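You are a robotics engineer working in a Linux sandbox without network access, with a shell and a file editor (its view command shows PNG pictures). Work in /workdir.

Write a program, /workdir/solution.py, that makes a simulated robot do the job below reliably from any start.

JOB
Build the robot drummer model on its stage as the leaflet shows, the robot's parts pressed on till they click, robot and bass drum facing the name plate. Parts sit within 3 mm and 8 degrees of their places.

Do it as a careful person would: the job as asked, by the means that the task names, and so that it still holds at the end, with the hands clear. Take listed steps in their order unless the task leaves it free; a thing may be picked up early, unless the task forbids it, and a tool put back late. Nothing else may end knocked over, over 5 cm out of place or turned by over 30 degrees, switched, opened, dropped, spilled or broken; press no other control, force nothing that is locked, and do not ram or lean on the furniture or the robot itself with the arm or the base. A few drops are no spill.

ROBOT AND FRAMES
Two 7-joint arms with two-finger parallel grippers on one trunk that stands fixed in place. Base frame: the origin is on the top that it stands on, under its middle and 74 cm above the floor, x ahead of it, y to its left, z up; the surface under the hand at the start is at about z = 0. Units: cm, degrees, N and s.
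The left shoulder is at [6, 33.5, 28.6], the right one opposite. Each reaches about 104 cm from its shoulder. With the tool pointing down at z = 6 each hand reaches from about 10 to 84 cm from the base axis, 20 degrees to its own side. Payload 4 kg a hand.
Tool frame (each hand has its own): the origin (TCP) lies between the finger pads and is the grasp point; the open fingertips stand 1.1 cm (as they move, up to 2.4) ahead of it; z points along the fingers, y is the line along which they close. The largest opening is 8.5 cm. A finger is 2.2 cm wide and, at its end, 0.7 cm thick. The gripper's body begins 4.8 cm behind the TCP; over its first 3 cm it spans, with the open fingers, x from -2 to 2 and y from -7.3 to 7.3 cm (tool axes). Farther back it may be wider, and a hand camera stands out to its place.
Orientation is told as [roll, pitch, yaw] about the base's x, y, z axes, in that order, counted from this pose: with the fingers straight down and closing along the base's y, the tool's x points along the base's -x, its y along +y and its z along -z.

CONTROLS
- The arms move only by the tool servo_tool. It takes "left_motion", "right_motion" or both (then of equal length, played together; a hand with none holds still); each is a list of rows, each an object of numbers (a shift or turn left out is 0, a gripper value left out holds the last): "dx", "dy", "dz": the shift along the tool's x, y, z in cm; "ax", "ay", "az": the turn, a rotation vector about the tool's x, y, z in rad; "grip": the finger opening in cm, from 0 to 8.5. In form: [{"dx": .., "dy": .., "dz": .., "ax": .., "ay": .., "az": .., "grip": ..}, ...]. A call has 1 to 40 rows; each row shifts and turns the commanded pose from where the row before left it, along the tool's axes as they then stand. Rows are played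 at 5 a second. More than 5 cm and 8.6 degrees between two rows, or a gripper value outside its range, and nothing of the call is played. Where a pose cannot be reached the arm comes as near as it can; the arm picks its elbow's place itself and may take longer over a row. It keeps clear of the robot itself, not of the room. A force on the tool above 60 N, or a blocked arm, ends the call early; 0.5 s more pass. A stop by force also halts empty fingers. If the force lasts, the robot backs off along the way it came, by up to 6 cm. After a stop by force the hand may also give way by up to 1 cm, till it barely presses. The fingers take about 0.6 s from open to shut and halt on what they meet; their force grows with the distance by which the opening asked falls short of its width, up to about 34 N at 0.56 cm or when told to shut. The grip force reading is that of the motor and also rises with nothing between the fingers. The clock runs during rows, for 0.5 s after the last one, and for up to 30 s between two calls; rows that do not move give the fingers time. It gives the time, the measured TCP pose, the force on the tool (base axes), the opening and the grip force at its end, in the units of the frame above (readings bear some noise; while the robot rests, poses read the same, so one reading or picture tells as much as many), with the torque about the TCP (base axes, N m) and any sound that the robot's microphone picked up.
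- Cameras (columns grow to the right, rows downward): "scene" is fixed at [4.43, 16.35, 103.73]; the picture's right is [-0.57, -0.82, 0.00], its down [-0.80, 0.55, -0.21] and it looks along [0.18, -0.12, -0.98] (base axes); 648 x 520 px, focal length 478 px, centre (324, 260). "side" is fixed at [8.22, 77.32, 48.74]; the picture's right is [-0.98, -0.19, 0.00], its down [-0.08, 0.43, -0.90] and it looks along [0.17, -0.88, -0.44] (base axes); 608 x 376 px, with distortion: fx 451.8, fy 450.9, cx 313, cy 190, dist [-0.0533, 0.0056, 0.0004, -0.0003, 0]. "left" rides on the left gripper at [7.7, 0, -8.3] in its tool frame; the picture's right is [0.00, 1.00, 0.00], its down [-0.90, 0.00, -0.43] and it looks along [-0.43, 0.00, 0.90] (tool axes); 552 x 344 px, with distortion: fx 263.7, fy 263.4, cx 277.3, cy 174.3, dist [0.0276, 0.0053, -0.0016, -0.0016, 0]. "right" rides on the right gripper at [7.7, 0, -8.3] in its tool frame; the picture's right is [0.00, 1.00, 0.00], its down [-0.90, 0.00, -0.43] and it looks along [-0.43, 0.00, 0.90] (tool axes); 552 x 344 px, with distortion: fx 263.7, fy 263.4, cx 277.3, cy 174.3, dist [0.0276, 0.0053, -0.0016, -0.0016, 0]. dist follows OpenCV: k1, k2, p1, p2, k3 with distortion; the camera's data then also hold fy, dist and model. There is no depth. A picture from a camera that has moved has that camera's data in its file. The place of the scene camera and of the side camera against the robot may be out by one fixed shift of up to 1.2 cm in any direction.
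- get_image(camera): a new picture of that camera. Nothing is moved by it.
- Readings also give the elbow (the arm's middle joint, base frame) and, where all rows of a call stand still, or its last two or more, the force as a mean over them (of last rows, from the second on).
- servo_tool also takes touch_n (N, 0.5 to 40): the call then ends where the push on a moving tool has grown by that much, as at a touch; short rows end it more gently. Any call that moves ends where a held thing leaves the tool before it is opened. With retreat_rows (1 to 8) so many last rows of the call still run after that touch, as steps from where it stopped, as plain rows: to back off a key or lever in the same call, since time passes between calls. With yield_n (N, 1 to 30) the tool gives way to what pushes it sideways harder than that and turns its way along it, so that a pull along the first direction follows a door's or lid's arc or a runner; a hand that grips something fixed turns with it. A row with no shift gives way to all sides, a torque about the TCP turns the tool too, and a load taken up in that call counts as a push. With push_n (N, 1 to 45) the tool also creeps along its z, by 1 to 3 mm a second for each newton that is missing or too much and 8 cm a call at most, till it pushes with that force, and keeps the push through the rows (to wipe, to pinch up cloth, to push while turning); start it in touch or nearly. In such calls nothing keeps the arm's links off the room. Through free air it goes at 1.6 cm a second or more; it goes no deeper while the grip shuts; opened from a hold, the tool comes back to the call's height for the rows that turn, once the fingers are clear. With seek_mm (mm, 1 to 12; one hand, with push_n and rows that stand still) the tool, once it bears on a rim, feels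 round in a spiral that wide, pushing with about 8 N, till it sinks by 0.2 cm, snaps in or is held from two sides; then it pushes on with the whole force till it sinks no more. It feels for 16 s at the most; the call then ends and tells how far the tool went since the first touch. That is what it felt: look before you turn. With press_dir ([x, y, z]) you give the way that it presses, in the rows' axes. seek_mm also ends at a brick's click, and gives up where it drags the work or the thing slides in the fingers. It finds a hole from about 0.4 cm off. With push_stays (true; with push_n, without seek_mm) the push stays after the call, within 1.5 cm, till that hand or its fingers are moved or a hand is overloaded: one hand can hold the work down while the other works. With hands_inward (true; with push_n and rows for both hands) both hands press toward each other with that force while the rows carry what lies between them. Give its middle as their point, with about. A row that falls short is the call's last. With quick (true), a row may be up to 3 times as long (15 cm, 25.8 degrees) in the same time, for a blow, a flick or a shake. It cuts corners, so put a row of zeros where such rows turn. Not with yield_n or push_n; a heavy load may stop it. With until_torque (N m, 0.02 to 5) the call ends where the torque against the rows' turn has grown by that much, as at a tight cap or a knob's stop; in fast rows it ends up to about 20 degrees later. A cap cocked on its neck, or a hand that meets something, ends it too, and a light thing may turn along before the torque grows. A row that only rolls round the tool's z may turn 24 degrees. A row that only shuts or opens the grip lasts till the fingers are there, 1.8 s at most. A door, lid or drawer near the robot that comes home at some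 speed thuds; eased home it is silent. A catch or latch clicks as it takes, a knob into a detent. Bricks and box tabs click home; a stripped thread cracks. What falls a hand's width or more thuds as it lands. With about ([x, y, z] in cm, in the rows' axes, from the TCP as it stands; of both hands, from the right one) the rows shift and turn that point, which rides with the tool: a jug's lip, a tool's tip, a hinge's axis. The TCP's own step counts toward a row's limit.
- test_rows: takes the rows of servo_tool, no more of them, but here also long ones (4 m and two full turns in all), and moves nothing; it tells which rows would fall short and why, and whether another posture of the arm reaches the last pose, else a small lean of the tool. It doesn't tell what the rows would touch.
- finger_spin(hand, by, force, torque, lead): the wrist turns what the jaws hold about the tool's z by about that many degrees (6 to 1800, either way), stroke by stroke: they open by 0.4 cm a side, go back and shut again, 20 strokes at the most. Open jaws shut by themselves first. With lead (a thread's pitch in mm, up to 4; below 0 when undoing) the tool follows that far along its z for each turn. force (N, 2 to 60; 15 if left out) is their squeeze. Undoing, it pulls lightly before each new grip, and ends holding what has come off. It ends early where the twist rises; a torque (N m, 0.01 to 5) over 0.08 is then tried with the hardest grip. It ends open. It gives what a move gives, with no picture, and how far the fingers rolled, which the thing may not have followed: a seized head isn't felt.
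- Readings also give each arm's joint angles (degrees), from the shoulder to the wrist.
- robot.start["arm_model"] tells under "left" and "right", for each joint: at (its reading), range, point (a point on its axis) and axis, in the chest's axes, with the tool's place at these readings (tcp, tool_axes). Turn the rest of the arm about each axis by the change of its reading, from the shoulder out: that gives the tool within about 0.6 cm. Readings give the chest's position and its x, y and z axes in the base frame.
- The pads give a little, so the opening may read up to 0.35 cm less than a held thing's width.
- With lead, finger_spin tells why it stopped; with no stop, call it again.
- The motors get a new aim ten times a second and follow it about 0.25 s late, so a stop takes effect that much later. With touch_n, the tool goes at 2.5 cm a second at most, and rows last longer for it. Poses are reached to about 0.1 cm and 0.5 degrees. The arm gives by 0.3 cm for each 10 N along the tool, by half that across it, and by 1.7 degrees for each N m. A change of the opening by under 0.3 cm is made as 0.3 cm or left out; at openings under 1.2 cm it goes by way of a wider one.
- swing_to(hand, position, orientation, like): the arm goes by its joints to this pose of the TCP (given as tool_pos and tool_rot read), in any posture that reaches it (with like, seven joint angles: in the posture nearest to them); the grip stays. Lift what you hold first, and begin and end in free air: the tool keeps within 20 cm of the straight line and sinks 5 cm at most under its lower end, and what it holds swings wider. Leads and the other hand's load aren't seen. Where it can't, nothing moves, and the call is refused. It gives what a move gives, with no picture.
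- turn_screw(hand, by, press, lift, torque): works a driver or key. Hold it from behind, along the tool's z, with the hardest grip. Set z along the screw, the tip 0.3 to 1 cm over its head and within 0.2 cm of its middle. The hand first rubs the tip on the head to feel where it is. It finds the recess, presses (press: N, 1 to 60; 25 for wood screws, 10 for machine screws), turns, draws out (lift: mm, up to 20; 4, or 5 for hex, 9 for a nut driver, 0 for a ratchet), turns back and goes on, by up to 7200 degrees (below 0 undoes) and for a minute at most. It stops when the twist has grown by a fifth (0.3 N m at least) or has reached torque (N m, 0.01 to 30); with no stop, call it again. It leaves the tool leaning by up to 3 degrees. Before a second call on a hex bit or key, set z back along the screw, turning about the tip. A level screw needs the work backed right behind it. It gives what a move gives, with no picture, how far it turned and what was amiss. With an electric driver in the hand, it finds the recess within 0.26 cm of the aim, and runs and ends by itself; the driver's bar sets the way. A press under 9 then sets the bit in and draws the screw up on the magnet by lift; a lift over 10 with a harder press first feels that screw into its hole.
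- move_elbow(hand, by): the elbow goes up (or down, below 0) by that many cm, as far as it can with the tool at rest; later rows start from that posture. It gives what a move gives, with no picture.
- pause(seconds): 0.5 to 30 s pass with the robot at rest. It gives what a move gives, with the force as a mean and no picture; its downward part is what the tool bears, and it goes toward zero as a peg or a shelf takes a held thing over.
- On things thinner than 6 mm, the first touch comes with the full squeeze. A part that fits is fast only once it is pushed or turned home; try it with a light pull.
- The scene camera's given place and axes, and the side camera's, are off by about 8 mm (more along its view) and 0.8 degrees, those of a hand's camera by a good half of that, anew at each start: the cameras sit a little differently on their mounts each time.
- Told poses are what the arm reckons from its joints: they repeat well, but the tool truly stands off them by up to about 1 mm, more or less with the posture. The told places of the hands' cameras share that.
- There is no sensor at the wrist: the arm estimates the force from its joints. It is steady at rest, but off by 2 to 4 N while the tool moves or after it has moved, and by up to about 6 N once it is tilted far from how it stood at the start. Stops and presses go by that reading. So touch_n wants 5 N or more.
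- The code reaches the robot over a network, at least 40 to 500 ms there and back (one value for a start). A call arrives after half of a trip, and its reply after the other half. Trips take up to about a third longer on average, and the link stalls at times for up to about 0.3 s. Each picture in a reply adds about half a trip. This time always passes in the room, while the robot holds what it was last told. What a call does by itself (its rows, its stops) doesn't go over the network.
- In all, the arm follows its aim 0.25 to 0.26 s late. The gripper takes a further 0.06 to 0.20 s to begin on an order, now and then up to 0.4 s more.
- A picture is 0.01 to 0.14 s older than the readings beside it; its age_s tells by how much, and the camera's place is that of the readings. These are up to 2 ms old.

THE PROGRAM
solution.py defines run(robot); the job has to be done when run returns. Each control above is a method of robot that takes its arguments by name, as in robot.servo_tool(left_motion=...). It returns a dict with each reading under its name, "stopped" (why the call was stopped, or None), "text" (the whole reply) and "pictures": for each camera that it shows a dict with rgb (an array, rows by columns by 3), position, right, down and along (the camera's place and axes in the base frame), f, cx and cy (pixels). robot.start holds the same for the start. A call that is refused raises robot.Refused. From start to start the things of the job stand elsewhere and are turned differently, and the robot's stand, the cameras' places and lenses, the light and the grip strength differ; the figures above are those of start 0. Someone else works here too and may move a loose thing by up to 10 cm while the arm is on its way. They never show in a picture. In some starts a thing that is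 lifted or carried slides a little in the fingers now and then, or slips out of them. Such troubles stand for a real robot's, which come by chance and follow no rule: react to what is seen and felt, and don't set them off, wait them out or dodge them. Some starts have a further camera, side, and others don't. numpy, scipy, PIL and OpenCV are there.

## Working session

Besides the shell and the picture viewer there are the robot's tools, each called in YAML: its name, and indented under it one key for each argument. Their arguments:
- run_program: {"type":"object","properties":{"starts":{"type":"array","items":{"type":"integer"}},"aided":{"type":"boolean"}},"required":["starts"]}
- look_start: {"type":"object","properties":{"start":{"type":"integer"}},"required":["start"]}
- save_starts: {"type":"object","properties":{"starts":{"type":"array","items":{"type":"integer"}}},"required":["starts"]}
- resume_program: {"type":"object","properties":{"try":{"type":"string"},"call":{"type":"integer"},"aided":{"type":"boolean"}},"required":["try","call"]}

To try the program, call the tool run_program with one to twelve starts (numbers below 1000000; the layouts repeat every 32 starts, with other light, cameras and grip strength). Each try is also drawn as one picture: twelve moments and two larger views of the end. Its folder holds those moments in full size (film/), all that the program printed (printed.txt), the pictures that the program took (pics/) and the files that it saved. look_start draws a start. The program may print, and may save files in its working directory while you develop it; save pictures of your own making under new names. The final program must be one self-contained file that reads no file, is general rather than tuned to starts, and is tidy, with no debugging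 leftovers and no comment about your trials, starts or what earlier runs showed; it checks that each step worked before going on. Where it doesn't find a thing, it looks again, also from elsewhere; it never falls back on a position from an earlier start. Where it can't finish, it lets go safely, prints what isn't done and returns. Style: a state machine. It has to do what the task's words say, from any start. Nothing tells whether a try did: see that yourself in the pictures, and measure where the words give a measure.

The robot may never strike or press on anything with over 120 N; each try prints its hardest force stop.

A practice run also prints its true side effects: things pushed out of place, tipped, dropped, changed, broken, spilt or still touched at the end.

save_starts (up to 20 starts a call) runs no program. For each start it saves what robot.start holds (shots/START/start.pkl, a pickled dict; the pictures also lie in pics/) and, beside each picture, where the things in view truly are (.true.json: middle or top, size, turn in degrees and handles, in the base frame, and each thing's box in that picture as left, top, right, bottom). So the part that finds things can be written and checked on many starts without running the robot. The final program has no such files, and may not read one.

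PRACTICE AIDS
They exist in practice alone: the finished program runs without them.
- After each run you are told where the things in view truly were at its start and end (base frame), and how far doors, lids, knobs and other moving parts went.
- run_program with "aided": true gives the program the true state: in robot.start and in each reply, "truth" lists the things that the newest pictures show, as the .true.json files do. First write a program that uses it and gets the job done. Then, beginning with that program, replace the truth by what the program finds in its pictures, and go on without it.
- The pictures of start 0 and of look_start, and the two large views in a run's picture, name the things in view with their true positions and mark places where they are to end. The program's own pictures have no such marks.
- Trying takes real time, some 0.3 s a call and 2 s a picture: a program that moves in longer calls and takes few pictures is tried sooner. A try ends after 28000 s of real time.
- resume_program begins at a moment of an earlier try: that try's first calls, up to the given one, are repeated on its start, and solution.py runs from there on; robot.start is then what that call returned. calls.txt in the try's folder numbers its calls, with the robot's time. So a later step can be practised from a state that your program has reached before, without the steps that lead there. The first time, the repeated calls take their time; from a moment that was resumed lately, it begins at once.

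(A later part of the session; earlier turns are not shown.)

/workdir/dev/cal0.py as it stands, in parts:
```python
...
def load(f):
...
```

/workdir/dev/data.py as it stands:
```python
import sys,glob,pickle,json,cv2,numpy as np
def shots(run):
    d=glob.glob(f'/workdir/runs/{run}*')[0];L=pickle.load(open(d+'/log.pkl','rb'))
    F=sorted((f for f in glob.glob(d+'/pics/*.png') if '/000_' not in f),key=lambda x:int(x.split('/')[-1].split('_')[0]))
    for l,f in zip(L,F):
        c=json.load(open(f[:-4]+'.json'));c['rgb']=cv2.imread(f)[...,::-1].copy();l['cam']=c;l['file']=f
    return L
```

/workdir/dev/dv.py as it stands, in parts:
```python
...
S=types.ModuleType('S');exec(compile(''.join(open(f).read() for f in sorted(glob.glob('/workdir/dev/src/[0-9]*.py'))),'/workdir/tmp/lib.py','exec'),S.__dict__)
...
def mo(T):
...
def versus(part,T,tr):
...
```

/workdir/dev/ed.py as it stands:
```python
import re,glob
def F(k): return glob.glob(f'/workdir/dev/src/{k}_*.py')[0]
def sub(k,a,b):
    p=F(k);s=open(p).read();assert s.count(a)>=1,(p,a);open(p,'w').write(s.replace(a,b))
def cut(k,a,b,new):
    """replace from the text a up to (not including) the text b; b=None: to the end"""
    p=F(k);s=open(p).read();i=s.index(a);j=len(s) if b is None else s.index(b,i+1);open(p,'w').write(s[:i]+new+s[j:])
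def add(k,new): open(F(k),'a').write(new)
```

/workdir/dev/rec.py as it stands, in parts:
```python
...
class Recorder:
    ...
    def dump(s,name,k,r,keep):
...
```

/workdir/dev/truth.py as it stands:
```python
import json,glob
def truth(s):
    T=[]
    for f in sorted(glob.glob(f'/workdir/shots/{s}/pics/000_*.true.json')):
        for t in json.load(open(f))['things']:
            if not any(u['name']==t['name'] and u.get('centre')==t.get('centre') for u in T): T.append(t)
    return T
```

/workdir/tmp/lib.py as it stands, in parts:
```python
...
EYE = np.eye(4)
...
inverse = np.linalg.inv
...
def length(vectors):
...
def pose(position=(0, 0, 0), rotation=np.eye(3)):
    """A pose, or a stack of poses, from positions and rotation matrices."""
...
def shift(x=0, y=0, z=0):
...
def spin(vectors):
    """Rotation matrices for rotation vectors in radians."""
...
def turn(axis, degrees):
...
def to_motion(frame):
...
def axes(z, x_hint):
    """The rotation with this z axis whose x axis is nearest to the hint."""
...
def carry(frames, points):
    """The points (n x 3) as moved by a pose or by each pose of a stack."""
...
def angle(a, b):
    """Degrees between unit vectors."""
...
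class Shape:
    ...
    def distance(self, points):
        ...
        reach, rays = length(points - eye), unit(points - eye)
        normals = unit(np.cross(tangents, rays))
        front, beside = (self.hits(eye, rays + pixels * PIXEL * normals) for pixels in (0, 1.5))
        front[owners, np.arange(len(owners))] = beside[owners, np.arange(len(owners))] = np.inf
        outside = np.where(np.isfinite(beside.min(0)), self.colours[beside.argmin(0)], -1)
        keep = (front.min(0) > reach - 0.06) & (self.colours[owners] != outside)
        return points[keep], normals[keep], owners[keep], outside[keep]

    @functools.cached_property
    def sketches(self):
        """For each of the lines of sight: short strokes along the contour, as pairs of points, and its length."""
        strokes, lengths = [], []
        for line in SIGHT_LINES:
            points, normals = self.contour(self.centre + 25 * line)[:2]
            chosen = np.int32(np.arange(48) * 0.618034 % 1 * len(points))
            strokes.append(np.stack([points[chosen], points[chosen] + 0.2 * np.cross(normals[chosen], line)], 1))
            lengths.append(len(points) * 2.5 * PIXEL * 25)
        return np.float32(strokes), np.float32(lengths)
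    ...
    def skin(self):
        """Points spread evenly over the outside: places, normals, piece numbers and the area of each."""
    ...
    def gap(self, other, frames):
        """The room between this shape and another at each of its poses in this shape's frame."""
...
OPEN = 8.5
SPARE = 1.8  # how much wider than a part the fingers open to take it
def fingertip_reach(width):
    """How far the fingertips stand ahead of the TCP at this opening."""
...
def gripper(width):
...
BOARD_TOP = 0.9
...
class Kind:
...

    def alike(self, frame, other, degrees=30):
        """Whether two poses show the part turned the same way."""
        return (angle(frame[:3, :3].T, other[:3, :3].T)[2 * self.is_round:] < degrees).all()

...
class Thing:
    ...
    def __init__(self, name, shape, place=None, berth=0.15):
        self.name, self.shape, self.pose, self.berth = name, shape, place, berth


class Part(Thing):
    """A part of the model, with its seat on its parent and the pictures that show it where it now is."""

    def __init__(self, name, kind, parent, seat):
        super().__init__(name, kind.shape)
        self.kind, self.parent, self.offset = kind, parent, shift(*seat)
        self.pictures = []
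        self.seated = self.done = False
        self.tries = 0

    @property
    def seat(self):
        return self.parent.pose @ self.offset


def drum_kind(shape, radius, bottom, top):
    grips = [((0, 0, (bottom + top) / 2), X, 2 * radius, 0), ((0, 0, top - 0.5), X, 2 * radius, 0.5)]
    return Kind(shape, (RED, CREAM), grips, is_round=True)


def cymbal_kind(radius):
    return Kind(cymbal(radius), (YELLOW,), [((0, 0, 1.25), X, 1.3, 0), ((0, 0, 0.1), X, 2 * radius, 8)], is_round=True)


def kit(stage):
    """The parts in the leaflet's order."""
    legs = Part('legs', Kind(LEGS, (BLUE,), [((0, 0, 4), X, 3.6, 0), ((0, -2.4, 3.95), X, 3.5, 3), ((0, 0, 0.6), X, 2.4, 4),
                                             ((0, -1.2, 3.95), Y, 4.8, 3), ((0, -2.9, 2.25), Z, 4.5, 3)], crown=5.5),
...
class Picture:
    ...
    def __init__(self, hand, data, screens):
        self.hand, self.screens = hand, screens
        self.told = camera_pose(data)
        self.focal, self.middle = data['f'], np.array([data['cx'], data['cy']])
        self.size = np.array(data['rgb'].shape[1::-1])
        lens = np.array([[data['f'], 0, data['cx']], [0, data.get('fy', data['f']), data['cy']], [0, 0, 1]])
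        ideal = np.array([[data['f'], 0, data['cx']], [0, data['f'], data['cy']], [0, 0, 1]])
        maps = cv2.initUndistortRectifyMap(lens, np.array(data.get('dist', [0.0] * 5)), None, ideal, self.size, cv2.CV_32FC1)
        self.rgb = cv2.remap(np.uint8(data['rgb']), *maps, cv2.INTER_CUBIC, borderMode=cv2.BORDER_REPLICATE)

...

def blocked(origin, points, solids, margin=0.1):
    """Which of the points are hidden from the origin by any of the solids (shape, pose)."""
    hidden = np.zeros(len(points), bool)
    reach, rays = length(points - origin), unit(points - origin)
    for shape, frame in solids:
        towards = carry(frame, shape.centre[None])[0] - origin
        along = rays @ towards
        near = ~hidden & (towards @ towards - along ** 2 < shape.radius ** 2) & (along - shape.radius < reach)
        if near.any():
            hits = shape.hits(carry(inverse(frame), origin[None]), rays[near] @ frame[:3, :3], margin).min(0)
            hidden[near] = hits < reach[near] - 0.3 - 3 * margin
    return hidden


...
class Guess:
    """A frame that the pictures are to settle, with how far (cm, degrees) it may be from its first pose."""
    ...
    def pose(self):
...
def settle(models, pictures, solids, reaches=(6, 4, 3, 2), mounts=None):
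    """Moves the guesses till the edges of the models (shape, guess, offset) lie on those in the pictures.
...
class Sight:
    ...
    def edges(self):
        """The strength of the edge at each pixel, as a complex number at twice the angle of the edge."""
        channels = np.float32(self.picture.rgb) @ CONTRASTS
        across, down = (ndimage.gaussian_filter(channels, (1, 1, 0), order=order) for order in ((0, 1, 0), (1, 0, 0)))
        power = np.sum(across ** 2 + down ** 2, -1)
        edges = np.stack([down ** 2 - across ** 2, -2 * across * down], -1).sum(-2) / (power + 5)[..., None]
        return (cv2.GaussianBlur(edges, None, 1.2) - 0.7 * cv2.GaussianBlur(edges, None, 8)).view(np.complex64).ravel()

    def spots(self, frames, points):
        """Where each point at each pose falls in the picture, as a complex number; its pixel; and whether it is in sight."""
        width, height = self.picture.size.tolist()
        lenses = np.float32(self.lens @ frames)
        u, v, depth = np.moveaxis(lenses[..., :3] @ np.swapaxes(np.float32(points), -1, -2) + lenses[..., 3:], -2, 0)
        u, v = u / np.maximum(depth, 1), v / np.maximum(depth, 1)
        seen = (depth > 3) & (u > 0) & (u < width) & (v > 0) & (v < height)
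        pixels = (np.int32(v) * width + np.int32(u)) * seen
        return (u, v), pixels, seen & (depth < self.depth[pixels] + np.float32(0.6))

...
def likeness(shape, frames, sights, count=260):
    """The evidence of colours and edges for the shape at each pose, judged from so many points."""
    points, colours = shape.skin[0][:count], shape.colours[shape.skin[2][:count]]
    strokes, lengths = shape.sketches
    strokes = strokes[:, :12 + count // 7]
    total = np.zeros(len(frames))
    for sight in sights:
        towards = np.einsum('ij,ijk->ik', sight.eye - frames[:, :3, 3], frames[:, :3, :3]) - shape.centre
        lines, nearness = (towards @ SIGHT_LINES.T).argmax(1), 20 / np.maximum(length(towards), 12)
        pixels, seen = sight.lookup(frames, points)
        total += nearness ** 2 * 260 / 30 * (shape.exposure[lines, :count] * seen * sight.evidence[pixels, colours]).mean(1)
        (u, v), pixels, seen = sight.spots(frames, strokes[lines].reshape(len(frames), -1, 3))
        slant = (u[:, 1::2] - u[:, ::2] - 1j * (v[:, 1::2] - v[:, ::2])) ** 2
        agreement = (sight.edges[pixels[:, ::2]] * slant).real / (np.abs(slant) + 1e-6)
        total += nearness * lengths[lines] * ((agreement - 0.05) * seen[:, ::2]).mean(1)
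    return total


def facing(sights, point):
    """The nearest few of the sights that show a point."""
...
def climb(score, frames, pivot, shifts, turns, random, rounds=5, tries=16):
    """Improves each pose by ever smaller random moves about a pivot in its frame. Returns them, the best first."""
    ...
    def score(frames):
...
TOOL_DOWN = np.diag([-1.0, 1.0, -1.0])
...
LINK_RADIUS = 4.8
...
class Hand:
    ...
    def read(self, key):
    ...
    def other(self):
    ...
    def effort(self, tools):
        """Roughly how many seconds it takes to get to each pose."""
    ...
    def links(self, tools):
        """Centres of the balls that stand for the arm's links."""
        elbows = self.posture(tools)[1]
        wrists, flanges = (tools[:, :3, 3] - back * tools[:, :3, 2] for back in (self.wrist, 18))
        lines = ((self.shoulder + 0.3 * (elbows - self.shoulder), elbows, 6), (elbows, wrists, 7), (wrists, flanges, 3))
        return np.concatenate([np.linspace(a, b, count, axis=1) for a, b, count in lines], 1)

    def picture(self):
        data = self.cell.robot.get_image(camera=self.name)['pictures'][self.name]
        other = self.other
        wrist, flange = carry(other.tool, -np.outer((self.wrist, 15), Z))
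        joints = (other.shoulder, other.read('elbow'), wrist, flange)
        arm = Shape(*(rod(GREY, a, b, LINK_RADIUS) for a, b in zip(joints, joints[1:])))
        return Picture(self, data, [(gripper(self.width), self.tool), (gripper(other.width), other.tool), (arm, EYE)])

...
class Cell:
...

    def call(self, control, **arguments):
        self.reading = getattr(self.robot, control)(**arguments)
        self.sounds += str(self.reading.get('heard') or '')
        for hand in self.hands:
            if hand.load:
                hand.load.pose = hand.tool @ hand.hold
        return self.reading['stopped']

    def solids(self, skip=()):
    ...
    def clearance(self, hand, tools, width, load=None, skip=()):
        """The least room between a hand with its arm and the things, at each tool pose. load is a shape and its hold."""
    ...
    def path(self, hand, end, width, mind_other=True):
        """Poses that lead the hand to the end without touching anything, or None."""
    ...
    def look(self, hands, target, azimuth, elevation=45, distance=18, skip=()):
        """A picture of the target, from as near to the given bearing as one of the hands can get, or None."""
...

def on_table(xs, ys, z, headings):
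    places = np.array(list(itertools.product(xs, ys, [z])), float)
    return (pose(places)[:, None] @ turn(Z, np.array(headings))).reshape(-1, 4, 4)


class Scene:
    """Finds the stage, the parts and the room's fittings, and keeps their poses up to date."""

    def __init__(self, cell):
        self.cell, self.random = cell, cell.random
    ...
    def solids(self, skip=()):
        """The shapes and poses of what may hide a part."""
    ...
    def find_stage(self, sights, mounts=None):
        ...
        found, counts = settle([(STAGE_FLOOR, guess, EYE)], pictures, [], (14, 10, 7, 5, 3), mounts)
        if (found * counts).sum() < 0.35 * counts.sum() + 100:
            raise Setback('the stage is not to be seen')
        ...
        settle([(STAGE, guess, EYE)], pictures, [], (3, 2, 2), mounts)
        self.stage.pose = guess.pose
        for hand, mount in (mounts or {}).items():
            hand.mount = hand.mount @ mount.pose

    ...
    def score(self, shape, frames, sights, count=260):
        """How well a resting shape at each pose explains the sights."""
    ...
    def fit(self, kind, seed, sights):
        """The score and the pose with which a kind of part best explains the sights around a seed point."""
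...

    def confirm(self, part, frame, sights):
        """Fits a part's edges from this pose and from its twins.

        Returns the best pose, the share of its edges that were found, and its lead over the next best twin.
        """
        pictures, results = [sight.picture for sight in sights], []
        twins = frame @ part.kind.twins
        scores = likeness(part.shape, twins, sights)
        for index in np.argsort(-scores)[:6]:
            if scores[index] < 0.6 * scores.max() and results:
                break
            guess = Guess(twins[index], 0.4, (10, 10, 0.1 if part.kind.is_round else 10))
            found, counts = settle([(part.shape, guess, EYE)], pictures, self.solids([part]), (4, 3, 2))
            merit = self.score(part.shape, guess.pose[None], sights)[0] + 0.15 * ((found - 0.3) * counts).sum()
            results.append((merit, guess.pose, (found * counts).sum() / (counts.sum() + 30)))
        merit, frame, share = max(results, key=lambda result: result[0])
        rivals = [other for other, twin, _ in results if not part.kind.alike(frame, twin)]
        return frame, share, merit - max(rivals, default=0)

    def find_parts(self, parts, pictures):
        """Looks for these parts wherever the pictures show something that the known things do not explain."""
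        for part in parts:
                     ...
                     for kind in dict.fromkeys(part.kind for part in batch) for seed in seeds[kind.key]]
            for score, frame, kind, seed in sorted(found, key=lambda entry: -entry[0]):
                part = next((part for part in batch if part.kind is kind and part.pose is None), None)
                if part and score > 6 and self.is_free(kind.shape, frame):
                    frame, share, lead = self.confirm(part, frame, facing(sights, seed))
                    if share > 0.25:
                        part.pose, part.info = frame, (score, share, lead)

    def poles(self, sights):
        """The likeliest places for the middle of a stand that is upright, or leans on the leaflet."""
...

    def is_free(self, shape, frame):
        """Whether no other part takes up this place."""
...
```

```bash
cd /workdir; dev/py - <<'E'
from ed import *
# edges belong to the picture
s=open(F(35)).read();a=s.index("    @functools.cached_property\n    def edges");b=s.index("    def spots(")
edges=s[a:b];open(F(35),'w').write((s[:a]+s[b:]).replace("sight.edges[","sight.picture.edges["))
sub(30,"\n\ndef blocked(","\n"+edges.replace("self.picture.rgb","self.rgb").rstrip()+"\n\n\ndef blocked(")
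cut(22,"class Part(Thing):","def drum_kind",'''class Part(Thing):
    """A part of the model, its seat on its parent, and how far it has got."""

    def __init__(self, name, kind, parent, seat):
        super().__init__(name, kind.shape)
        self.kind, self.parent, self.offset = kind, parent, shift(*seat)
        self.pictures = []  # those that show it where it now lies
        self.certain = False  # whether they leave no doubt which way round it lies
        self.seated = self.clicked = self.done = False
        self.tries = 0

    @property
    def seat(self):
        """Where the part belongs; a round part keeps the turn that it has."""
        seat = self.parent.pose @ self.offset
        if self.kind.is_round and self.pose is not None:
            return pose(seat[:3, 3], axes(seat[:3, 2], np.cross(self.pose[:3, 1], self.pose[:3, 2] + 1.01 * seat[:3, 2])))
        return seat

    @property
    def misfit(self):
        """How far the part is from its seat: sideways and upward in cm, and in degrees."""
        error = to_motion(inverse(self.seat) @ self.pose)
        return length(error[:2]), error[2], np.degrees(length(error[3:]))


''')
sub(22,'''        self.name, self.shape, self.pose, self.berth = name, shape, place, berth
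''','''        self.name, self.shape, self.pose, self.berth = name, shape, place, berth

    @property
    def centre(self):
        return carry(self.pose, self.shape.centre[None])[0]
''')
cut(50,"            for score, frame, kind, seed in sorted(found","    def poles(",'''            for score, frame, kind, seed in sorted(found, key=lambda entry: -entry[0]):
                part = next((part for part in batch if part.kind is kind and part.pose is None), None)
                if part and score > 6 and not any(other.pose is not None and overlap(other, kind.shape, frame) for other in batch):
                    self.confirm(part, frame, facing(sights, seed))

''')
cut(50,"    def is_free(",None,'''    def inspect(self, part):
        """Looks at a part from close by, from as many sides as it takes. Returns whether it is there."""
        target, pictures = part.centre, []
        front = np.degrees(np.arctan2(-part.pose[1, 1], -part.pose[0, 1]))
        for side in (20, 120, -100, 190, 70):
            pictures += filter(None, [self.cell.look(self.cell.free_hands, target, front + side, 42, 18, [part])])
            if len(pictures) < 2:
                continue
            sights = self.sights(pictures, [part])
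            if not (self.confirm(part, part.pose, sights) or self.confirm(part, self.fit(part.kind, target, sights)[1], sights)):
                self.find_parts([part], pictures)
                if part.pose is None:
                    return self.search(part, target, pictures)
                target = part.centre
            if part.certain:
                break
        return len(pictures) > 1

    def search(self, part, spot, pictures=()):
        """Looks for a part all round the spot where it was last. Returns whether it was found."""
        pictures = list(pictures)
        for azimuth in (180, 60, -60):
            pictures += filter(None, [self.cell.look(self.cell.free_hands, spot * (1, 1, 0), azimuth, 62, 30, [part])])
        self.find_parts([part], pictures)
        return part.pose is not None

    def refine(self, part, picture):
        """Sharpens a part's pose with a new picture. Returns whether that shows the part where it was."""
        guess = part.kind.guess(part.pose, 0.3, 6)
        pictures = [*part.pictures[:3], picture]
        found, counts = settle([(part.shape, guess, EYE)], pictures, self.solids([part]), (7, 4, 3, 2))
        if share(found[0, -1], counts[0, -1]) < SEEN:
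            return False
        part.pose = guess.pose
        return True

    def locate_load(self, hand, picture):
        """Measures how the part sits in the fingers, where it may have slid. Returns whether it is still there."""
        part, sights, results = hand.load, self.sights([picture], [hand.load]), []
        slid, _ = climb(lambda tools: likeness(part.shape, tools @ hand.hold, sights), np.array([hand.tool] * 6), (0, 0, 1.5),
                        (0.5, 0.15, 0.5), (4, 16, 4), self.cell.random, rounds=7)
        for tool, favour in ((hand.tool, 1.15), (slid[0], 1)):
            guess = Guess(tool, (0.1, 0.15, 0.1), 3)
            seen = share(*settle([(part.shape, guess, hand.hold)], [picture], self.solids([part]), (7, 4, 3, 2)))
            results.append((seen * favour, guess.pose @ hand.hold))
        seen, frame = max(results, key=lambda result: result[0])
        if seen > SEEN:
            hand.take(part, frame)
        return seen > SEEN

    def measure(self, parts, pictures):
        """Fits the stage and these parts together. Returns whether the stage, and each part, were seen."""
        stage = Guess(self.stage.pose, (0.4, 0.4, 0.03), (0.1, 0.1, 1.5))
        guesses = [part.kind.guess(part.pose, *(0.02, 0.4) if part.clicked else (0.1, 3), stage if part.seated else None)
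                   for part in parts]
        models = [(thing.shape, guess, EYE) for thing, guess in zip([self.stage, *parts], [stage, *guesses])]
        found, counts = settle(models, pictures, self.solids([self.stage, *parts]), (7, 4, 3, 2, 2))
        seen = [share(*row) > SEEN for row in zip(found, counts)]
        if seen[0]:
            self.move_stage(stage.pose)
            for part, guess in itertools.compress(zip(parts, guesses), seen[1:]):
                part.pose = guess.pose
        return seen

    def move_stage(self, frame):
        for part in self.parts:
            if part.seated:
                part.pose = frame @ inverse(self.stage.pose) @ part.pose
        self.stage.pose = frame

    def round_stage(self, elevation, distance):
        """Pictures of the stage from three sides."""
        skip = [self.stage, *(part for part in self.parts if part.seated)]
        views = [self.cell.look(self.cell.free_hands, self.stage.centre + 4 * Z, azimuth, elevation, distance, skip)
                 for azimuth in (-95, 180, 95)]
        return [picture for picture in views if picture]


''')
cut(50,"    def confirm(","    def find_parts(",'''    def confirm(self, part, frame, sights):
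        """Fits a part's edges from this pose and from its twins, and takes the best if enough of them are there."""
        pictures, results = [sight.picture for sight in sights], []
        twins = frame @ part.kind.twins
        scores = likeness(part.shape, twins, sights)
        for index in np.argsort(-scores)[:6]:
            if results and scores[index] < 0.6 * scores.max():
                break
            guess = part.kind.guess(twins[index], 0.4, 10)
            found, counts = settle([(part.shape, guess, EYE)], pictures, self.solids([part]), (5, 3, 2))
            merit = self.score(part.shape, guess.pose[None], sights)[0] + 0.15 * ((found - 0.3) * counts).sum()
            results.append((merit, guess.pose, share(found, counts)))
        merit, frame, seen = max(results, key=lambda result: result[0])
        if seen > SEEN:
            lead = merit - max((other for other, twin, _ in results if not part.kind.alike(frame, twin)), default=merit / 2)
            part.pose, part.pictures, part.certain = frame, pictures, lead > 16 and len(pictures) > 1
        return seen > SEEN

''')
sub(50,"        self.stage.pose = guess.pose\n        for hand, mount","        self.move_stage(guess.pose)\n        for hand, mount")
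sub(50,"(found * counts).sum() < 0.35 * counts.sum() + 100","share(found, counts) < 0.35")
sub(50,"class Scene:",'''def overlap(part, shape, frame):
    """Whether a shape at this pose takes up the same place as a part."""
    return max(np.mean(part.shape.distance(carry(inverse(part.pose) @ frame, shape.skin[0])) < 0.2),
               np.mean(shape.distance(carry(inverse(frame) @ part.pose, part.shape.skin[0])) < 0.2)) > 0.12


class Scene:''')
sub(50,"\ndef on_table","\nSEEN = 0.25  # the share of its edges that shows a thing to be there\n\n\ndef on_table")
add(30,'''def share(found, counts):
    """The share of all the edge points that were found; it is low where there were few to look for."""
    return np.sum(found * counts) / (np.sum(counts) + 30)


''')
sub(22,'''    def alike(self''','''    def guess(self, frame, shifts, turns, parent=None):
        return Guess(frame, shifts, (turns, turns, 0.1 if self.is_round else turns), parent)

    def alike(self''')
sub(40,'''    def picture(self):''','''    def take(self, part, frame):
        """Notes that the fingers hold a part at this pose."""
        self.load, self.hold, part.pose = part, inverse(self.tool) @ frame, frame

    def picture(self):''')
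sub(40,'''    def call(self, control''','''    @property
    def free_hands(self):
        return [hand for hand in self.hands if not hand.load]

    def call(self, control''')
E
cat > dev/src/60_plans.py <<'E'
# ---------------------------------------------------------------------------------------------- plans

BACK = shift(z=-5.5)  # from where the fingers close to where they wait
LIFT = shift(z=3.5)
PASSING_COST = 5


def cheapest(costs, count):
    """The indices of the lowest few costs that are finite."""
    order = np.argsort(costs)[:count]
    return order[np.isfinite(costs[order])]


class Planner:
    """Chooses grasps that serve both where a part lies and at its seat, if need be by way of the other hand."""

    def __init__(self, cell):
        self.cell, self.random = cell, cell.random

    def costs(self, hand, tools, widths, part):
        """What it costs to work on a part at each tool pose, and to come and go; inf where that cannot be done."""
        visits = ((tools, 0), (tools, SPARE), (tools @ shift(z=-2.5), SPARE), (tools @ BACK, SPARE), (LIFT @ tools, 0))
        tilt = angle(tools[:, :3, 2], -Z)
        leeway = np.min([hand.leeway(frames) for frames, _ in visits[1:]], 0)
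        room = np.where((tilt < 72) & (leeway > 4), 2.0, 0)
        for width, (frames, spare) in itertools.product(np.unique(widths), visits):
            alive = np.flatnonzero((room > 0) & (widths == width))
            room[alive] = np.minimum(room[alive], self.cell.clearance(hand, frames[alive], width + spare, skip=[part]))
        return np.where(room > 0, (tilt / 40) ** 2 + 12 / np.maximum(leeway, 1) + 0.4 / (np.abs(room) + 0.15), np.inf)

    def table(self, hand, part, frame):
        """The costs of all the grasps (turns x grasps) on a part at this pose."""
        grasps, widths, _ = part.kind.grasps
        tools = frame @ part.kind.spins[:, None] @ grasps
        return self.costs(hand, tools.reshape(-1, 4, 4), np.tile(widths, len(tools)), part).reshape(tools.shape[:2])

    def picks(self, part):
        """Ways to pick a part up, the best first: a hand, its pose in the part's frame and the width there."""
        grasps, widths, costs = part.kind.grasps
        at_seat = {hand: self.table(hand, part, part.seat).min(0) for hand in self.cell.hands}
        here = {hand: self.table(hand, part, part.pose) + costs + self.random.random(len(costs)) * part.tries for hand in at_seat}
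        options = [((here[hand] + at_seat[hand]).flat[index], hand, index)
                   for hand in here for index in cheapest((here[hand] + at_seat[hand]).ravel(), 4)]
        if min((option[0] for option in options), default=np.inf) > 8 + PASSING_COST:
            for hand, table in here.items():
                for grasp in cheapest(table.min(0), 20):
                    for row in cheapest(table[:, grasp], 2):
                        hold = inverse(part.kind.spins[row] @ grasps[grasp])
                        for cost, *_ in self.meetings(hand, part, hold, widths[grasp], at_seat[hand.other])[:1]:
                            options.append((table[row, grasp] + cost + PASSING_COST, hand, row * len(grasps) + grasp))
        return [(hand, part.kind.spins[index // len(grasps)] @ grasps[index % len(grasps)], widths[index % len(grasps)])
                for _, hand, index in sorted(options, key=lambda option: option[0])[:8]]

    def seats(self, hand):
        """The tool poses that would put the part in the hand on its seat, the best first."""
        tools = hand.load.seat @ hand.load.kind.spins @ inverse(hand.hold)
        return tools[cheapest(self.costs(hand, tools, hand.width, hand.load) + 0.2 * hand.effort(tools), 4)]

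    def meetings(self, giver, part, hold, width, at_seat):
        """Ways to pass a part on, the best first: cost, the giver's pose, the taker's grasp and its width."""
        taker, (grasps, widths, costs), spins = giver.other, part.kind.grasps, part.kind.spins
        grasps = (spins[:, None] @ grasps).reshape(-1, 4, 4)
        widths, costs = np.tile(widths, len(spins)), np.tile(costs + at_seat, len(spins))
        spread = angle((hold @ grasps)[:, :3, 2], Z)
        costs = np.where((spread > 55) & (spread < 155), costs + ((spread - 95) / 35) ** 2, np.inf)
        room = np.full(len(costs), -1.0)
        room[cheapest(costs, 150)] = 1.5
        for index, (opening, spare, back) in itertools.product(np.unique(widths), ((0, SPARE, 0), (SPARE, 0, 0), (0, SPARE, 2.5))):
            alive = np.flatnonzero((room > 0.25) & (widths == index))
            mine, theirs, between = gripper(width + opening), gripper(index + spare), hold @ grasps[alive] @ shift(z=-back)
            room[alive] = np.min([room[alive], mine.gap(theirs, between), theirs.gap(mine, inverse(between))], 0)
        costs = np.where(room > 0.25, costs + 1 / np.maximum(room, 0.25), np.inf)
        meetings = []
        for index in cheapest(costs, 3):
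            meetings += [(costs[index] + cost, tool, grasps[index], widths[index])
                         for cost, tool in self.meeting_places(giver, part, hold, hold @ grasps[index])]
        return sorted(meetings, key=lambda meeting: meeting[0])

    def meeting_places(self, giver, part, hold, between):
        """Costs and poses of the giver at which both hands can stand, this far apart, in free air."""
        taker, count = giver.other, 3000
        middle = axes(between[:3, 2] + Z, (between[:3, 2] - Z) * giver.side)
        sways = spin(self.random.normal(size=(count, 3)) * (0.45, 0.45, 0.7))
        tools = pose(self.random.uniform((22, -20, 9), (46, 20, 24), (count, 3)), sways @ axes(-Z, Y) @ middle.T)
        stands = ((giver, tools), (giver, tools @ BACK), (taker, tools @ between), (taker, tools @ between @ BACK))
        leeway = np.min([hand.leeway(frames) for hand, frames in stands], 0)
        costs = np.where(leeway > 5, 15 / np.maximum(leeway, 1) + 0.08 * tools[:, 2, 3], np.inf)
        order = cheapest(costs, 120)
        for hand, frames in stands:
            order = order[self.cell.clearance(hand, frames[order], OPEN, (part.shape, hold) if hand is giver else None, [part]) > 2]
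        gaps = length(giver.links(tools[order])[:, :-2, None] - taker.links(tools[order] @ between)[:, None, :-2]).min((1, 2))
        return [(costs[index], tools[index]) for index in order[gaps > 2 * LINK_RADIUS + 5][:2]]

    def presses(self, part):
        """Hands and poses for pressing a part home with the shut fingertips, the best first."""
        leans = (turn(Z, np.arange(0, 360, 30))[:, None] @ turn(Y, [0, -12, 12])).reshape(-1, 4, 4)
        tools = part.seat @ shift(z=part.kind.crown + 0.4) @ leans @ pose(rotation=TOOL_DOWN) @ shift(z=-fingertip_reach(0))
        costs = np.concatenate([self.costs(hand, tools, 0.0, part) + 0.25 * hand.effort(tools) + angle(tools[:, :3, 2], -Z) / 10
                                for hand in self.cell.hands])
        return [(self.cell.hands[index // len(tools)], tools[index % len(tools)]) for index in cheapest(costs, 5)]

    def rests(self, hand):
        """Tool poses that hold the part just over a free spot of the board, upright if that can be done."""
        part, count = hand.load, 400
        turns = [hand.aim[:3, :3], hand.hold[:3, :3].T, axes(-Z, hand.aim[:3, 0] + 0.1)]
        choice = self.random.integers(3, size=count)
        tools = pose(self.random.uniform((22, -32, 0), (46, 32, 0), (count, 3)), spin(self.random.uniform(-3, 3, (count, 1)) * Z) @ np.array(turns)[choice])
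        tools[:, 2, 3] = BOARD_TOP + 0.6 - carry(tools @ hand.hold, part.shape.tips)[..., 2].min(1)
        free = self.cell.clearance(hand, shift(z=2) @ tools, hand.width + SPARE, (part.shape, hand.hold), [part]) > 2.3
        costs = self.costs(hand, tools, hand.width, part) + 0.3 * hand.effort(tools) + 4 * (choice != 1)
        return tools[cheapest(np.where(free, costs, np.inf), 5)]


E
cat > /tmp/t3.py <<'E'
from dv import *
import os
for n in map(int,sys.argv[1:]):
    cell,sc,P=room(n);tr=truth(n);f=f'tmp/parts{n}.pkl'
    if os.path.exists(f):
        for p,T in zip(sc.parts,pickle.load(open(f,'rb'))): p.pose=T
    else:
        sc.find_parts(sc.parts,P);pickle.dump([p.pose for p in sc.parts],open(f,'wb'))
        print([p.name for p in sc.parts if p.pose is None or not versus(p,p.pose,tr)[1]],[p.name for p in sc.parts if not p.certain])
    pl=S.Planner(cell);out=[]
    for p in sc.parts:
        t0=time.time();o=pl.picks(p)
        if o:
            h,g,w=o[0];h.load,h.hold=p,S.inverse(g);cell.reading=dict(cell.reading,**{h.name+'_width':w});st=pl.seats(h);h.load=None
            out.append('%s:%s%.1f %d/%s'%(p.name[:7],h.name[0],w,S.angle((p.pose@g)[:3,2],-S.Z),'%d'%S.angle(st[0][:3,2],-S.Z) if len(st) else 'PASS')+(' %.0fs'%(time.time()-t0) if time.time()-t0>2 else ''))
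        else: out.append(p.name+' NONE tilt %d'%S.angle(p.pose[:3,2],S.Z))
        p.pose=p.seat;p.seated=True
    print(n,' | '.join(out))
E
dev/py /tmp/t3.py 0 1 3 4 6 7 > /tmp/o1 2>&1 & dev/py /tmp/t3.py 15 21 23 25 27 > /tmp/o2 2>&1; wait; cat /tmp/o1 /tmp/o2
```

```text
[] ['left arm', 'head']
0 legs:r3.6 0/0 | torso:r2.9 0/0 | right arm NONE tilt 90 | left arm NONE tilt 87 | head:r3.8 23/0 | snare d:r4.4 2/0 | floor t:l4.6 0/0 | bass dr:l4.0 0/0 | large t:r4.0 15/15 | small t:l3.0 18/15 2s | large c:l1.1 14/15 2s | small c:r1.1 0/0 | large c:r1.3 30/30 | small c:r1.3 14/15
[] ['torso', 'left arm', 'head']
1 legs:r3.6 0/0 | torso NONE tilt 107 | right arm NONE tilt 90 | left arm NONE tilt 93 | head:r2.6 19/0 | snare d:r4.4 30/30 | floor t:l4.6 0/0 | bass dr:l4.0 0/0 | large t:r4.0 14/15 | small t:l3.0 14/15 | large c:l1.1 14/15 | small c:r1.1 0/0 | large c:l1.3 14/15 | small c:l1.3 0/0
[] ["small cymbal's stand"]
3 legs:r3.6 0/0 | torso:r2.9 0/0 | right a:l1.2 15/15 | left ar:r1.2 14/15 | head:r2.6 14/14 | snare d:l4.4 14/14 | floor t:r4.6 14/14 | bass dr:l4.0 0/0 | large t:r4.0 15/15 | small t:r3.0 15/14 | large c:r1.1 15/15 | small c:l1.1 14/15 | large c:r1.3 30/29 | small c:l1.3 14/15
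[] ['left arm', 'head']
4 legs:l3.6 29/30 | torso:l2.9 0/0 | right a:l1.2 15/14 | left arm NONE tilt 90 | head:l3.8 15/15 | snare d:r4.4 0/0 | floor t:l4.6 0/0 | bass dr:l4.0 0/0 | large tom NONE tilt 90 | small tom NONE tilt 175 | large c:l1.1 15/15 | small c:r1.1 0/0 | large c:r1.3 30/29 | small c:l1.3 14/15
[] ['head', 'small tom']
6 legs:r3.6 0/0 | torso:r2.9 0/0 | right arm NONE tilt 89 | left arm NONE tilt 88 | head NONE tilt 1 | snare d:r4.4 1/0 | floor t:r4.6 15/14 | bass dr:l4.0 15/15 | large t:r4.0 14/14 | small t:l3.0 29/29 | large c:r1.1 0/0 | small c:l1.1 14/14 | large c:r1.3 14/15 | small c:r1.3 14/15
[] ['torso', 'left arm', 'head']
7 legs:r3.6 0/0 | torso NONE tilt 109 | right arm NONE tilt 0 | left arm NONE tilt 97 | head:r2.6 30/29 | snare drum NONE tilt 80 | floor t:l4.6 0/0 | bass dr:l4.0 0/0 | large t:r4.0 1/0 | small t:l3.0 15/15 | large c:l1.1 14/15 | small c:r1.1 0/0 | large c:r1.3 0/0 | small c:l1.3 0/0
['head'] ['head']
15 legs:r3.6 0/0 | torso:r2.9 0/0 | right arm NONE tilt 0 | left arm NONE tilt 91 | head:r2.6 13/15 | snare d:r4.4 14/14 | floor t:l4.6 0/0 | bass dr:l4.0 0/0 | large t:r4.0 1/0 | small tom NONE tilt 90 | large c:l1.1 15/14 | small c:r1.1 14/14 | large c:l1.3 13/15 | small c:l1.3 0/0
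[] ['torso', 'left arm', 'head', "small cymbal's stand"]
21 legs:r3.6 0/0 | torso:r2.9 0/0 | right arm NONE tilt 89 | left arm NONE tilt 87 | head:l2.6 15/15 | snare d:r4.4 0/0 | floor t:l4.6 14/15 | bass dr:l4.0 0/0 | large t:r4.0 15/15 | small t:r3.0 1/0 | large c:l1.1 0/0 | small c:r1.1 14/14 | large c:r1.3 0/0 | small c:r1.3 23/30
[] ['torso', 'left arm', 'head']
23 legs:r3.6 0/0 | torso NONE tilt 77 | right arm NONE tilt 92 | left ar:r1.2 15/15 | head:l3.8 15/14 | snare d:r4.4 0/0 | floor t:l4.6 0/0 | bass dr:l4.0 0/0 | large t:r4.0 14/15 | small t:r3.0 1/0 | large c:l1.1 0/0 | small c:r1.1 14/15 | large c:r1.3 15/14 | small c:r1.3 19/15
[] ['left arm', 'head']
25 legs:l3.6 29/29 | torso:l2.9 0/0 | right arm NONE tilt 88 | left arm NONE tilt 89 | head:l2.6 0/0 | snare drum NONE tilt 77 | floor t:l4.6 0/0 | bass dr:l4.0 0/0 | large t:r4.0 15/15 | small t:l3.0 15/14 | large c:l1.1 15/14 | small c:r1.1 17/29 | large c:r1.3 30/29 | small c:r1.3 15/15
[] ['head']
27 legs:r3.6 0/0 | torso:r2.9 0/0 | right arm NONE tilt 0 | left arm NONE tilt 89 | head:r2.6 27/15 | snare d:r4.4 14/15 | floor t:l4.6 0/0 | bass dr:l4.0 0/0 | large t:r4.0 13/14 | small t:r3.0 1/0 | large c:l1.1 14/15 | small c:l1.1 10/30 | large c:l1.3 21/30 | small c:r1.3 14/14
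```

```bash
cd /workdir; cat >> dev/dv.py <<'E'
def staged(n,k):
    cell,sc,P=room(n)
    for p,T in zip(sc.parts,pickle.load(open(f'/workdir/tmp/parts{n}.pkl','rb'))): p.pose=T
    for p in sc.parts[:k]: p.pose=p.seat;p.seated=True
    return cell,sc,S.Planner(cell),sc.parts[k]
E
cat > /tmp/t.py <<'E'
from dv import *
for n,k in ((0,2),(7,2),(6,4),(1,1),(25,5),(15,9),(4,8),(4,9)):
    cell,sc,pl,p=staged(n,k);G,W,C=p.kind.grasps
    print('--',n,p.name,mo(p.pose),len(G),dict(zip(*np.unique(W,return_counts=True))))
    seat={h:pl.table(h,p,p.seat).min(0) for h in cell.hands}
    for h in cell.hands:
        a=pl.table(h,p,p.pose);print(h.name,'pick',np.isfinite(a.min(0)).sum(),np.unique(W[np.isfinite(a.min(0))]),'%.1f'%a.min(),'seat',np.isfinite(seat[h]).sum(),np.unique(W[np.isfinite(seat[h])]),'%.1f'%seat[h].min())
E
dev/py /tmp/t.py | sed 's/np.float64//g;s/np.int64//g'
```

```text
-- 0 right arm [ 26.63 -30.86   1.72 -20.21 -88.97 -25.12] 512 {(1.2): (152), (1.5): (192), (1.55): (168)}
left pick 4 [1.55] 1.4 seat 28 [1.2] 1.4
right pick 1 [1.55] 2.7 seat 28 [1.2] 1.4
-- 7 right arm [ 30.69 -21.51   0.91   0.01   0.02 -90.15] 512 {(1.2): (152), (1.5): (192), (1.55): (168)}
left pick 6 [1.2 1.5] 1.6 seat 28 [1.2] 1.4
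right pick 3 [1.2 1.5] 1.5 seat 28 [1.2] 1.4
-- 6 head [ 11.41 -25.87  -0.04   0.07   2.1  123.86] 384 {(2.65): (192), (3.8): (192)}
left pick 0 [] inf seat 76 [2.65 3.8 ] 0.7
right pick 0 [] inf seat 74 [2.65 3.8 ] 0.7
-- 1 torso [ 49.   -31.53   2.64  80.49  86.03  65.09] 440 {(2.85): (384), (4.0): (56)}
left pick 8 [4.] 3.5 seat 44 [2.85] 1.0
right pick 0 [] inf seat 49 [2.85] 0.8
-- 25 snare drum [ 17.91  25.15   1.39 -28.69 -73.22  25.49] 208 {(4.4): (208)}
left pick 0 [] inf seat 44 [4.4] 2.6
right pick 32 [4.4] 1.7 seat 52 [4.4] 0.9
-- 15 small tom [  15.9    14.28    1.51 -126.61   -7.45  125.27] 208 {(3.0): (208)}
left pick 11 [3.] 2.1 seat 50 [3.] 0.6
right pick 4 [3.] 2.7 seat 64 [3.] 0.7
-- 4 large tom [ 21.66  45.25   2.03 -45.95 -97.27 -95.6 ] 208 {(4): (208)}
left pick 0 [] inf seat 64 [4] 0.6
right pick 25 [4] 1.9 seat 64 [4] 0.6
-- 4 small tom [  13.6    20.15    2.83   99.05 -145.42   -3.98] 208 {(3.0): (208)}
left pick 0 [] inf seat 56 [3.] 0.7
right pick 2 [3.] 2.5 seat 64 [3.] 0.7
```

```bash
cd /workdir; cat >> dev/dv.py <<'E'
def why(cell,hand,part,frame,top=8):
    G,W,C=part.kind.grasps;T=(frame@part.kind.spins[:,None]@G).reshape(-1,4,4);W=np.tile(W,len(part.kind.spins))
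    tilt=S.angle(T[:,:3,2],-S.Z);lee=np.min([hand.leeway(f) for f in (T,T@S.BACK,S.LIFT@T)],0);ok=(tilt<72)&(lee>4);print(hand.name,'tilt ok',(tilt<72).sum(),'reach ok',ok.sum())
    idx=np.flatnonzero(ok);things=[t for t in cell.things if t.pose is not None and t is not part];R=np.full((len(things),len(idx)),9.)
    for i,t in enumerate(things):
        for w in np.unique(W[idx]):
            m=W[idx]==w;t0=T[idx[m]]
            for f,sp in ((t0,0),(t0,S.SPARE),(t0@S.shift(z=-2.5),S.SPARE),(t0@S.BACK,S.SPARE),(S.LIFT@t0,0)):
                R[i,m]=np.minimum(R[i,m],cell.clearance(hand,f,w+sp,skip=[o for o in cell.things if o is not t]))
    for j in np.argsort(-R.min(0))[:top]: print('   g',idx[j]%len(G),'w',W[idx[j]],'tilt %d lee %d'%(tilt[idx[j]],lee[idx[j]]),[(things[i].name,round(float(R[i,j]),2)) for i in np.argsort(R[:,j])[:2]])
E
cat > /tmp/t.py <<'E'
from dv import *
cell,sc,pl,p=staged(7,2)
for h in cell.hands: why(cell,h,p,p.pose,7)
G,W,C=p.kind.grasps
for h in cell.hands: print(np.flatnonzero(np.isfinite(pl.table(h,p,p.seat)[0])))
cell,sc,pl,p=staged(6,4)
for h in cell.hands: why(cell,h,p,p.pose,4)
h=cell.hands[0];print(h.upper_arm,h.forearm,h.wrist,h.shoulder)
cell,sc,pl,p=staged(0,2);G,W,C=p.kind.grasps;h=cell.hands[0];seat=pl.table(h.other,p,p.seat).min(0)
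for g in np.flatnonzero(np.isfinite(pl.table(h,p,p.pose)[0])):
    hold=S.inverse(G[g]);k=np.flatnonzero(np.isfinite(seat));b=hold@G[k];print(g,G[g][:3,3],G[g][:3,2],S.angle(b[:,:3,2],S.Z).round()[:6])
    for o,s in ((0,S.SPARE),(S.SPARE,0)): print(np.minimum(S.gripper(1.55+o).gap(S.gripper(1.2+s),b),S.gripper(1.2+s).gap(S.gripper(1.55+o),S.inverse(b))))
E
dev/py /tmp/t.py | sed 's/np.float64//g;s/np.int64//g'
```

```text
left tilt ok 136 reach ok 112
   g 511 w 1.5 tilt 15 lee 29 [('trunk', 0.25), ('board', 0.41)]
   g 510 w 1.5 tilt 15 lee 29 [('trunk', 0.25), ('board', 0.41)]
   g 509 w 1.5 tilt 30 lee 7 [('board', 0.16), ('trunk', 1.19)]
   g 462 w 1.5 tilt 15 lee 29 [('board', 0.12), ('trunk', 0.26)]
   g 463 w 1.5 tilt 15 lee 29 [('board', 0.12), ('trunk', 0.26)]
   g 149 w 1.2 tilt 30 lee 17 [('board', 0.03), ('trunk', 0.93)]
   g 112 w 1.2 tilt 15 lee 34 [('trunk', -0.03), ('board', -0.01)]
right tilt ok 136 reach ok 28
   g 510 w 1.5 tilt 15 lee 17 [('board', 0.41), ('trunk', 0.65)]
   g 150 w 1.2 tilt 15 lee 11 [('board', 0.28), ('trunk', 0.84)]
   g 462 w 1.5 tilt 15 lee 17 [('board', 0.12), ('trunk', 0.6)]
   g 112 w 1.2 tilt 15 lee 11 [('board', -0.01), ('trunk', 0.78)]
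   g 414 w 1.5 tilt 15 lee 16 [('board', -0.26), ('trunk', 0.53)]
   g 36 w 1.2 tilt 15 lee 10 [('board', -0.31), ('trunk', 0.61)]
   g 366 w 1.5 tilt 15 lee 16 [('board', -0.31), ('trunk', 0.44)]
[  0   1   2   3  38  39  40  41  42  43  44  45  76  77  78  79  80  81  82  83 114 115 116 117 118 119 120 121]
[  0   1   2   3  38  39  40  41  42  43  44  45  76  77  78  79  80  81  82  83 114 115 116 117 118 119 120 121]
left tilt ok 144 reach ok 88
   g 246 w 3.8 tilt 46 lee 23 [('trunk', -0.25), ('board', -0.22)]
   g 294 w 3.8 tilt 46 lee 23 [('trunk', -0.29), ('board', 0.05)]
   g 342 w 3.8 tilt 46 lee 23 [('trunk', -0.32), ('board', 0.26)]
   g 343 w 3.8 tilt 46 lee 37 [('trunk', -0.32), ('board', -0.14)]
right tilt ok 144 reach ok 12
   g 343 w 3.8 tilt 46 lee 11 [('trunk', -1.22), ('board', -0.14)]
   g 295 w 3.8 tilt 46 lee 10 [('trunk', -1.27), ('board', -0.35)]
   g 199 w 3.8 tilt 46 lee 9 [('trunk', -1.31), ('board', -0.57)]
   g 247 w 3.8 tilt 46 lee 10 [('trunk', -1.34), ('board', -0.39)]
42.0836322101598 31.443377681158868 30.95000807754337 [ 6.01 33.   28.57]
254 [2.05 0.3  0.78] [-1.  0.  0.] [90. 90. 90. 90. 90. 90.]
[0.16 0.16 0.45 0.45 0.41 0.41 0.65 0.65 0.79 0.79 0.81 0.81 0.5  0.5  0.9  0.9  0.91 0.91 1.05 1.05 0.5  0.5  0.87 0.87 0.97 0.97 1.05 1.05]
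[0.14 0.14 0.64 0.64 0.37 0.37 0.81 0.81 1.2  1.2  1.35 1.35 0.45 0.45 1.1  1.1  1.4  1.4  1.34 1.25 0.5  0.5  1.27 1.27 1.37 1.27 1.25 1.25]
255 [2.05 0.3  0.78] [-1.  0.  0.] [90. 90. 90. 90. 90. 90.]
[0.16 0.16 0.45 0.45 0.41 0.41 0.65 0.65 0.79 0.79 0.81 0.81 0.5  0.5  0.9  0.9  0.91 0.91 1.05 1.05 0.5  0.5  0.87 0.87 0.97 0.97 1.05 1.05]
[0.14 0.14 0.64 0.64 0.37 0.37 0.81 0.81 1.2  1.2  1.35 1.35 0.45 0.45 1.1  1.1  1.4  1.4  1.34 1.25 0.5  0.5  1.27 1.27 1.37 1.27 1.25 1.25]
296 [2.35 0.3  0.78] [-1.  0.  0.] [90. 90. 90. 90. 90. 90.]
[0.36 0.36 0.65 0.65 0.5  0.5  0.74 0.74 0.79 0.79 0.81 0.81 0.5  0.5  0.95 0.95 0.99 0.99 1.09 1.09 0.5  0.5  0.96 0.96 1.13 1.13 1.3  1.3 ]
[0.15 0.15 0.65 0.65 0.37 0.37 0.99 0.99 1.29 1.29 1.29 1.29 0.45 0.45 1.16 1.16 1.36 1.36 1.34 1.25 0.51 0.51 1.27 1.27 1.37 1.27 1.25 1.25]
297 [2.35 0.3  0.78] [-1.  0.  0.] [90. 90. 90. 90. 90. 90.]
[0.36 0.36 0.65 0.65 0.5  0.5  0.74 0.74 0.79 0.79 0.81 0.81 0.5  0.5  0.95 0.95 0.99 0.99 1.09 1.09 0.5  0.5  0.96 0.96 1.13 1.13 1.3  1.3 ]
[0.15 0.15 0.65 0.65 0.37 0.37 0.99 0.99 1.29 1.29 1.29 1.29 0.45 0.45 1.16 1.16 1.36 1.36 1.34 1.25 0.51 0.51 1.27 1.27 1.37 1.27 1.25 1.25]
```

```bash
cd /workdir; dev/py - <<'E'
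from ed import *
sub(40,"(self.shoulder + 0.3 * (elbows - self.shoulder), elbows, 6)","((self.shoulder + elbows) / 2, elbows, 5)")
E
sed -i 's/^    print(n,. | ..join(out))/    print(n," | ".join(o for o in out if "NONE" in o or "PASS" in o or o.endswith("s")))/' /tmp/t3.py
dev/py /tmp/t3.py 0 1 3 4 6 7 > /tmp/o1 2>&1 & dev/py /tmp/t3.py 15 21 23 25 27 > /tmp/o2 2>&1; wait; cat /tmp/o1 /tmp/o2
```

```text
0 right a:l1.6 11/PASS 2s | left ar:l1.6 3/PASS
1 torso:r4.0 3/PASS | right a:l1.6 3/PASS | left arm NONE tilt 93
3 
4 left ar:r1.6 17/PASS | large t:r4.0 30/PASS 5s | small t:r3.0 19/PASS 7s
6 right a:l1.6 3/PASS | left ar:l1.6 13/PASS
7 torso:r4.0 4/PASS 2s | left ar:l1.6 8/PASS | snare d:r4.4 9/PASS 7s
15 left ar:l1.6 18/PASS | small tom NONE tilt 90
21 right a:l1.6 3/PASS | left arm NONE tilt 87
23 torso NONE tilt 77 | right a:l1.6 3/PASS
25 right a:l1.6 3/PASS | left ar:l1.6 3/PASS | snare d:r4.4 13/PASS 5s
27 left ar:l1.6 3/PASS
```

```bash
cd /workdir; cat > /tmp/t.py <<'E'
from dv import *
for n,k in ((1,3),(15,9),(21,3),(23,1)):
    cell,sc,pl,p=staged(n,k);G,W,C=p.kind.grasps
    print('--',n,p.name,mo(p.pose))
    seat={h:pl.table(h,p,p.seat).min(0) for h in cell.hands}
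    for h in cell.hands:
        why(cell,h,p,p.pose,3)
        a=pl.table(h,p,p.pose)
        for g in S.cheapest(a.min(0),3):
            g1=p.kind.spins[a[:,g].argmin()]@G[g];hold=S.inverse(g1);kk=np.flatnonzero(np.isfinite(seat[h.other]));b=(hold@p.kind.spins[:,None]@G[kk]).reshape(-1,4,4);w=np.tile(W[kk],len(p.kind.spins))
            gap=np.array([min(S.gripper(W[g]+o).gap(S.gripper(w[i]+s),b[i:i+1])[0] for o,s in ((0,S.SPARE),(S.SPARE,0))) for i in range(len(b))]);j=np.argsort(-gap)[:6]
            print('      pick',g1[:3,3],g1[:3,2],W[g],'gaps',gap[j],'spread',S.angle(b[j,:3,2],S.Z).round())
E
dev/py /tmp/t.py | sed 's/np.float64//g;s/np.int64//g'
```

```text
-- 1 left arm [ 18.49 -19.73   0.77  -7.99 -92.99 -12.28]
left tilt ok 80 reach ok 24
   g 296 w 1.55 tilt 4 lee 33 [('board', -0.22), ('trunk', 1.59)]
   g 303 w 1.55 tilt 42 lee 8 [('board', -0.31), ('small cymbal', 0.16)]
   g 256 w 1.55 tilt 12 lee 8 [('board', -0.37), ('trunk', 4.21)]
right tilt ok 80 reach ok 16
   g 259 w 1.55 tilt 27 lee 9 [('board', -0.22), ('small cymbal', 2.76)]
   g 303 w 1.55 tilt 42 lee 22 [('board', -0.31), ('small cymbal', 0.16)]
   g 261 w 1.55 tilt 42 lee 22 [('board', -0.37), ('small cymbal', 0.14)]
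-- 15 small tom [  15.9    14.28    1.51 -126.61   -7.45  125.27]
left tilt ok 912 reach ok 371
   g 91 w 3.0 tilt 14 lee 4 [('board', 0.79), ('trunk', 2.3)]
   g 90 w 3.0 tilt 14 lee 4 [('board', 0.79), ('trunk', 2.3)]
   g 95 w 3.0 tilt 29 lee 4 [('board', 0.65), ("large cymbal's stand", 1.74)]
      pick [-2.16  0.38  1.31] [ 0.95 -0.17  0.26] 3.0 gaps [0.61 0.56 0.53 0.5  0.47 0.47] spread [94. 94. 94. 94. 81. 81.]
      pick [-2.16  0.38  1.31] [ 0.95 -0.17  0.26] 3.0 gaps [0.61 0.56 0.53 0.5  0.47 0.47] spread [94. 94. 94. 94. 81. 81.]
      pick [-2.16  0.38  1.61] [ 0.95 -0.17  0.26] 3.0 gaps [0.4  0.4  0.4  0.24 0.21 0.21] spread [94. 94. 94. 94. 98. 98.]
right tilt ok 912 reach ok 413
   g 91 w 3.0 tilt 5 lee 32 [('board', 1.16), ('large cymbal', 2.65)]
   g 90 w 3.0 tilt 5 lee 32 [('board', 1.16), ('large cymbal', 2.65)]
   g 195 w 3.0 tilt 5 lee 32 [('board', 1.15), ('large cymbal', 2.81)]
      pick [-2.24 -0.39  1.9 ] [ 0.98  0.17 -0.  ] 3.0 gaps [0.1  0.1  0.1  0.1  0.07 0.07] spread [135. 135. 120. 135.  85.  85.]
      pick [-2.24 -0.39  1.9 ] [ 0.98  0.17 -0.  ] 3.0 gaps [0.1  0.1  0.1  0.1  0.07 0.07] spread [120. 135. 135. 135.  85.  85.]
      pick [-2.24 -0.39  2.2 ] [ 0.98  0.17 -0.  ] 3.0 gaps [0.07 0.07 0.07 0.07 0.07 0.07] spread [90. 90. 90. 90. 85. 85.]
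-- 21 left arm [ 16.95 -36.82   0.68 -87.27 -54.77 -93.61]
left tilt ok 80 reach ok 40
   g 171 w 1.55 tilt 3 lee 6 [('trunk', -1.1), ('board', -0.69)]
   g 213 w 1.55 tilt 3 lee 6 [('trunk', -1.13), ('board', -0.19)]
   g 255 w 1.55 tilt 3 lee 5 [('trunk', -1.15), ('board', -0.45)]
right tilt ok 80 reach ok 12
   g 303 w 1.55 tilt 41 lee 13 [('head', -1.09), ('board', -0.14)]
   g 261 w 1.55 tilt 41 lee 13 [('head', -1.38), ('board', -0.36)]
   g 219 w 1.55 tilt 41 lee 12 [('head', -1.65), ('board', -0.66)]
-- 23 torso [ 53.67 -28.49   1.43  65.13 -51.74 -68.15]
left tilt ok 12 reach ok 0
right tilt ok 12 reach ok 1
   g 438 w 4.0 tilt 27 lee 18 [('furniture', -2.55), ('leaflet', -2.15)]
```

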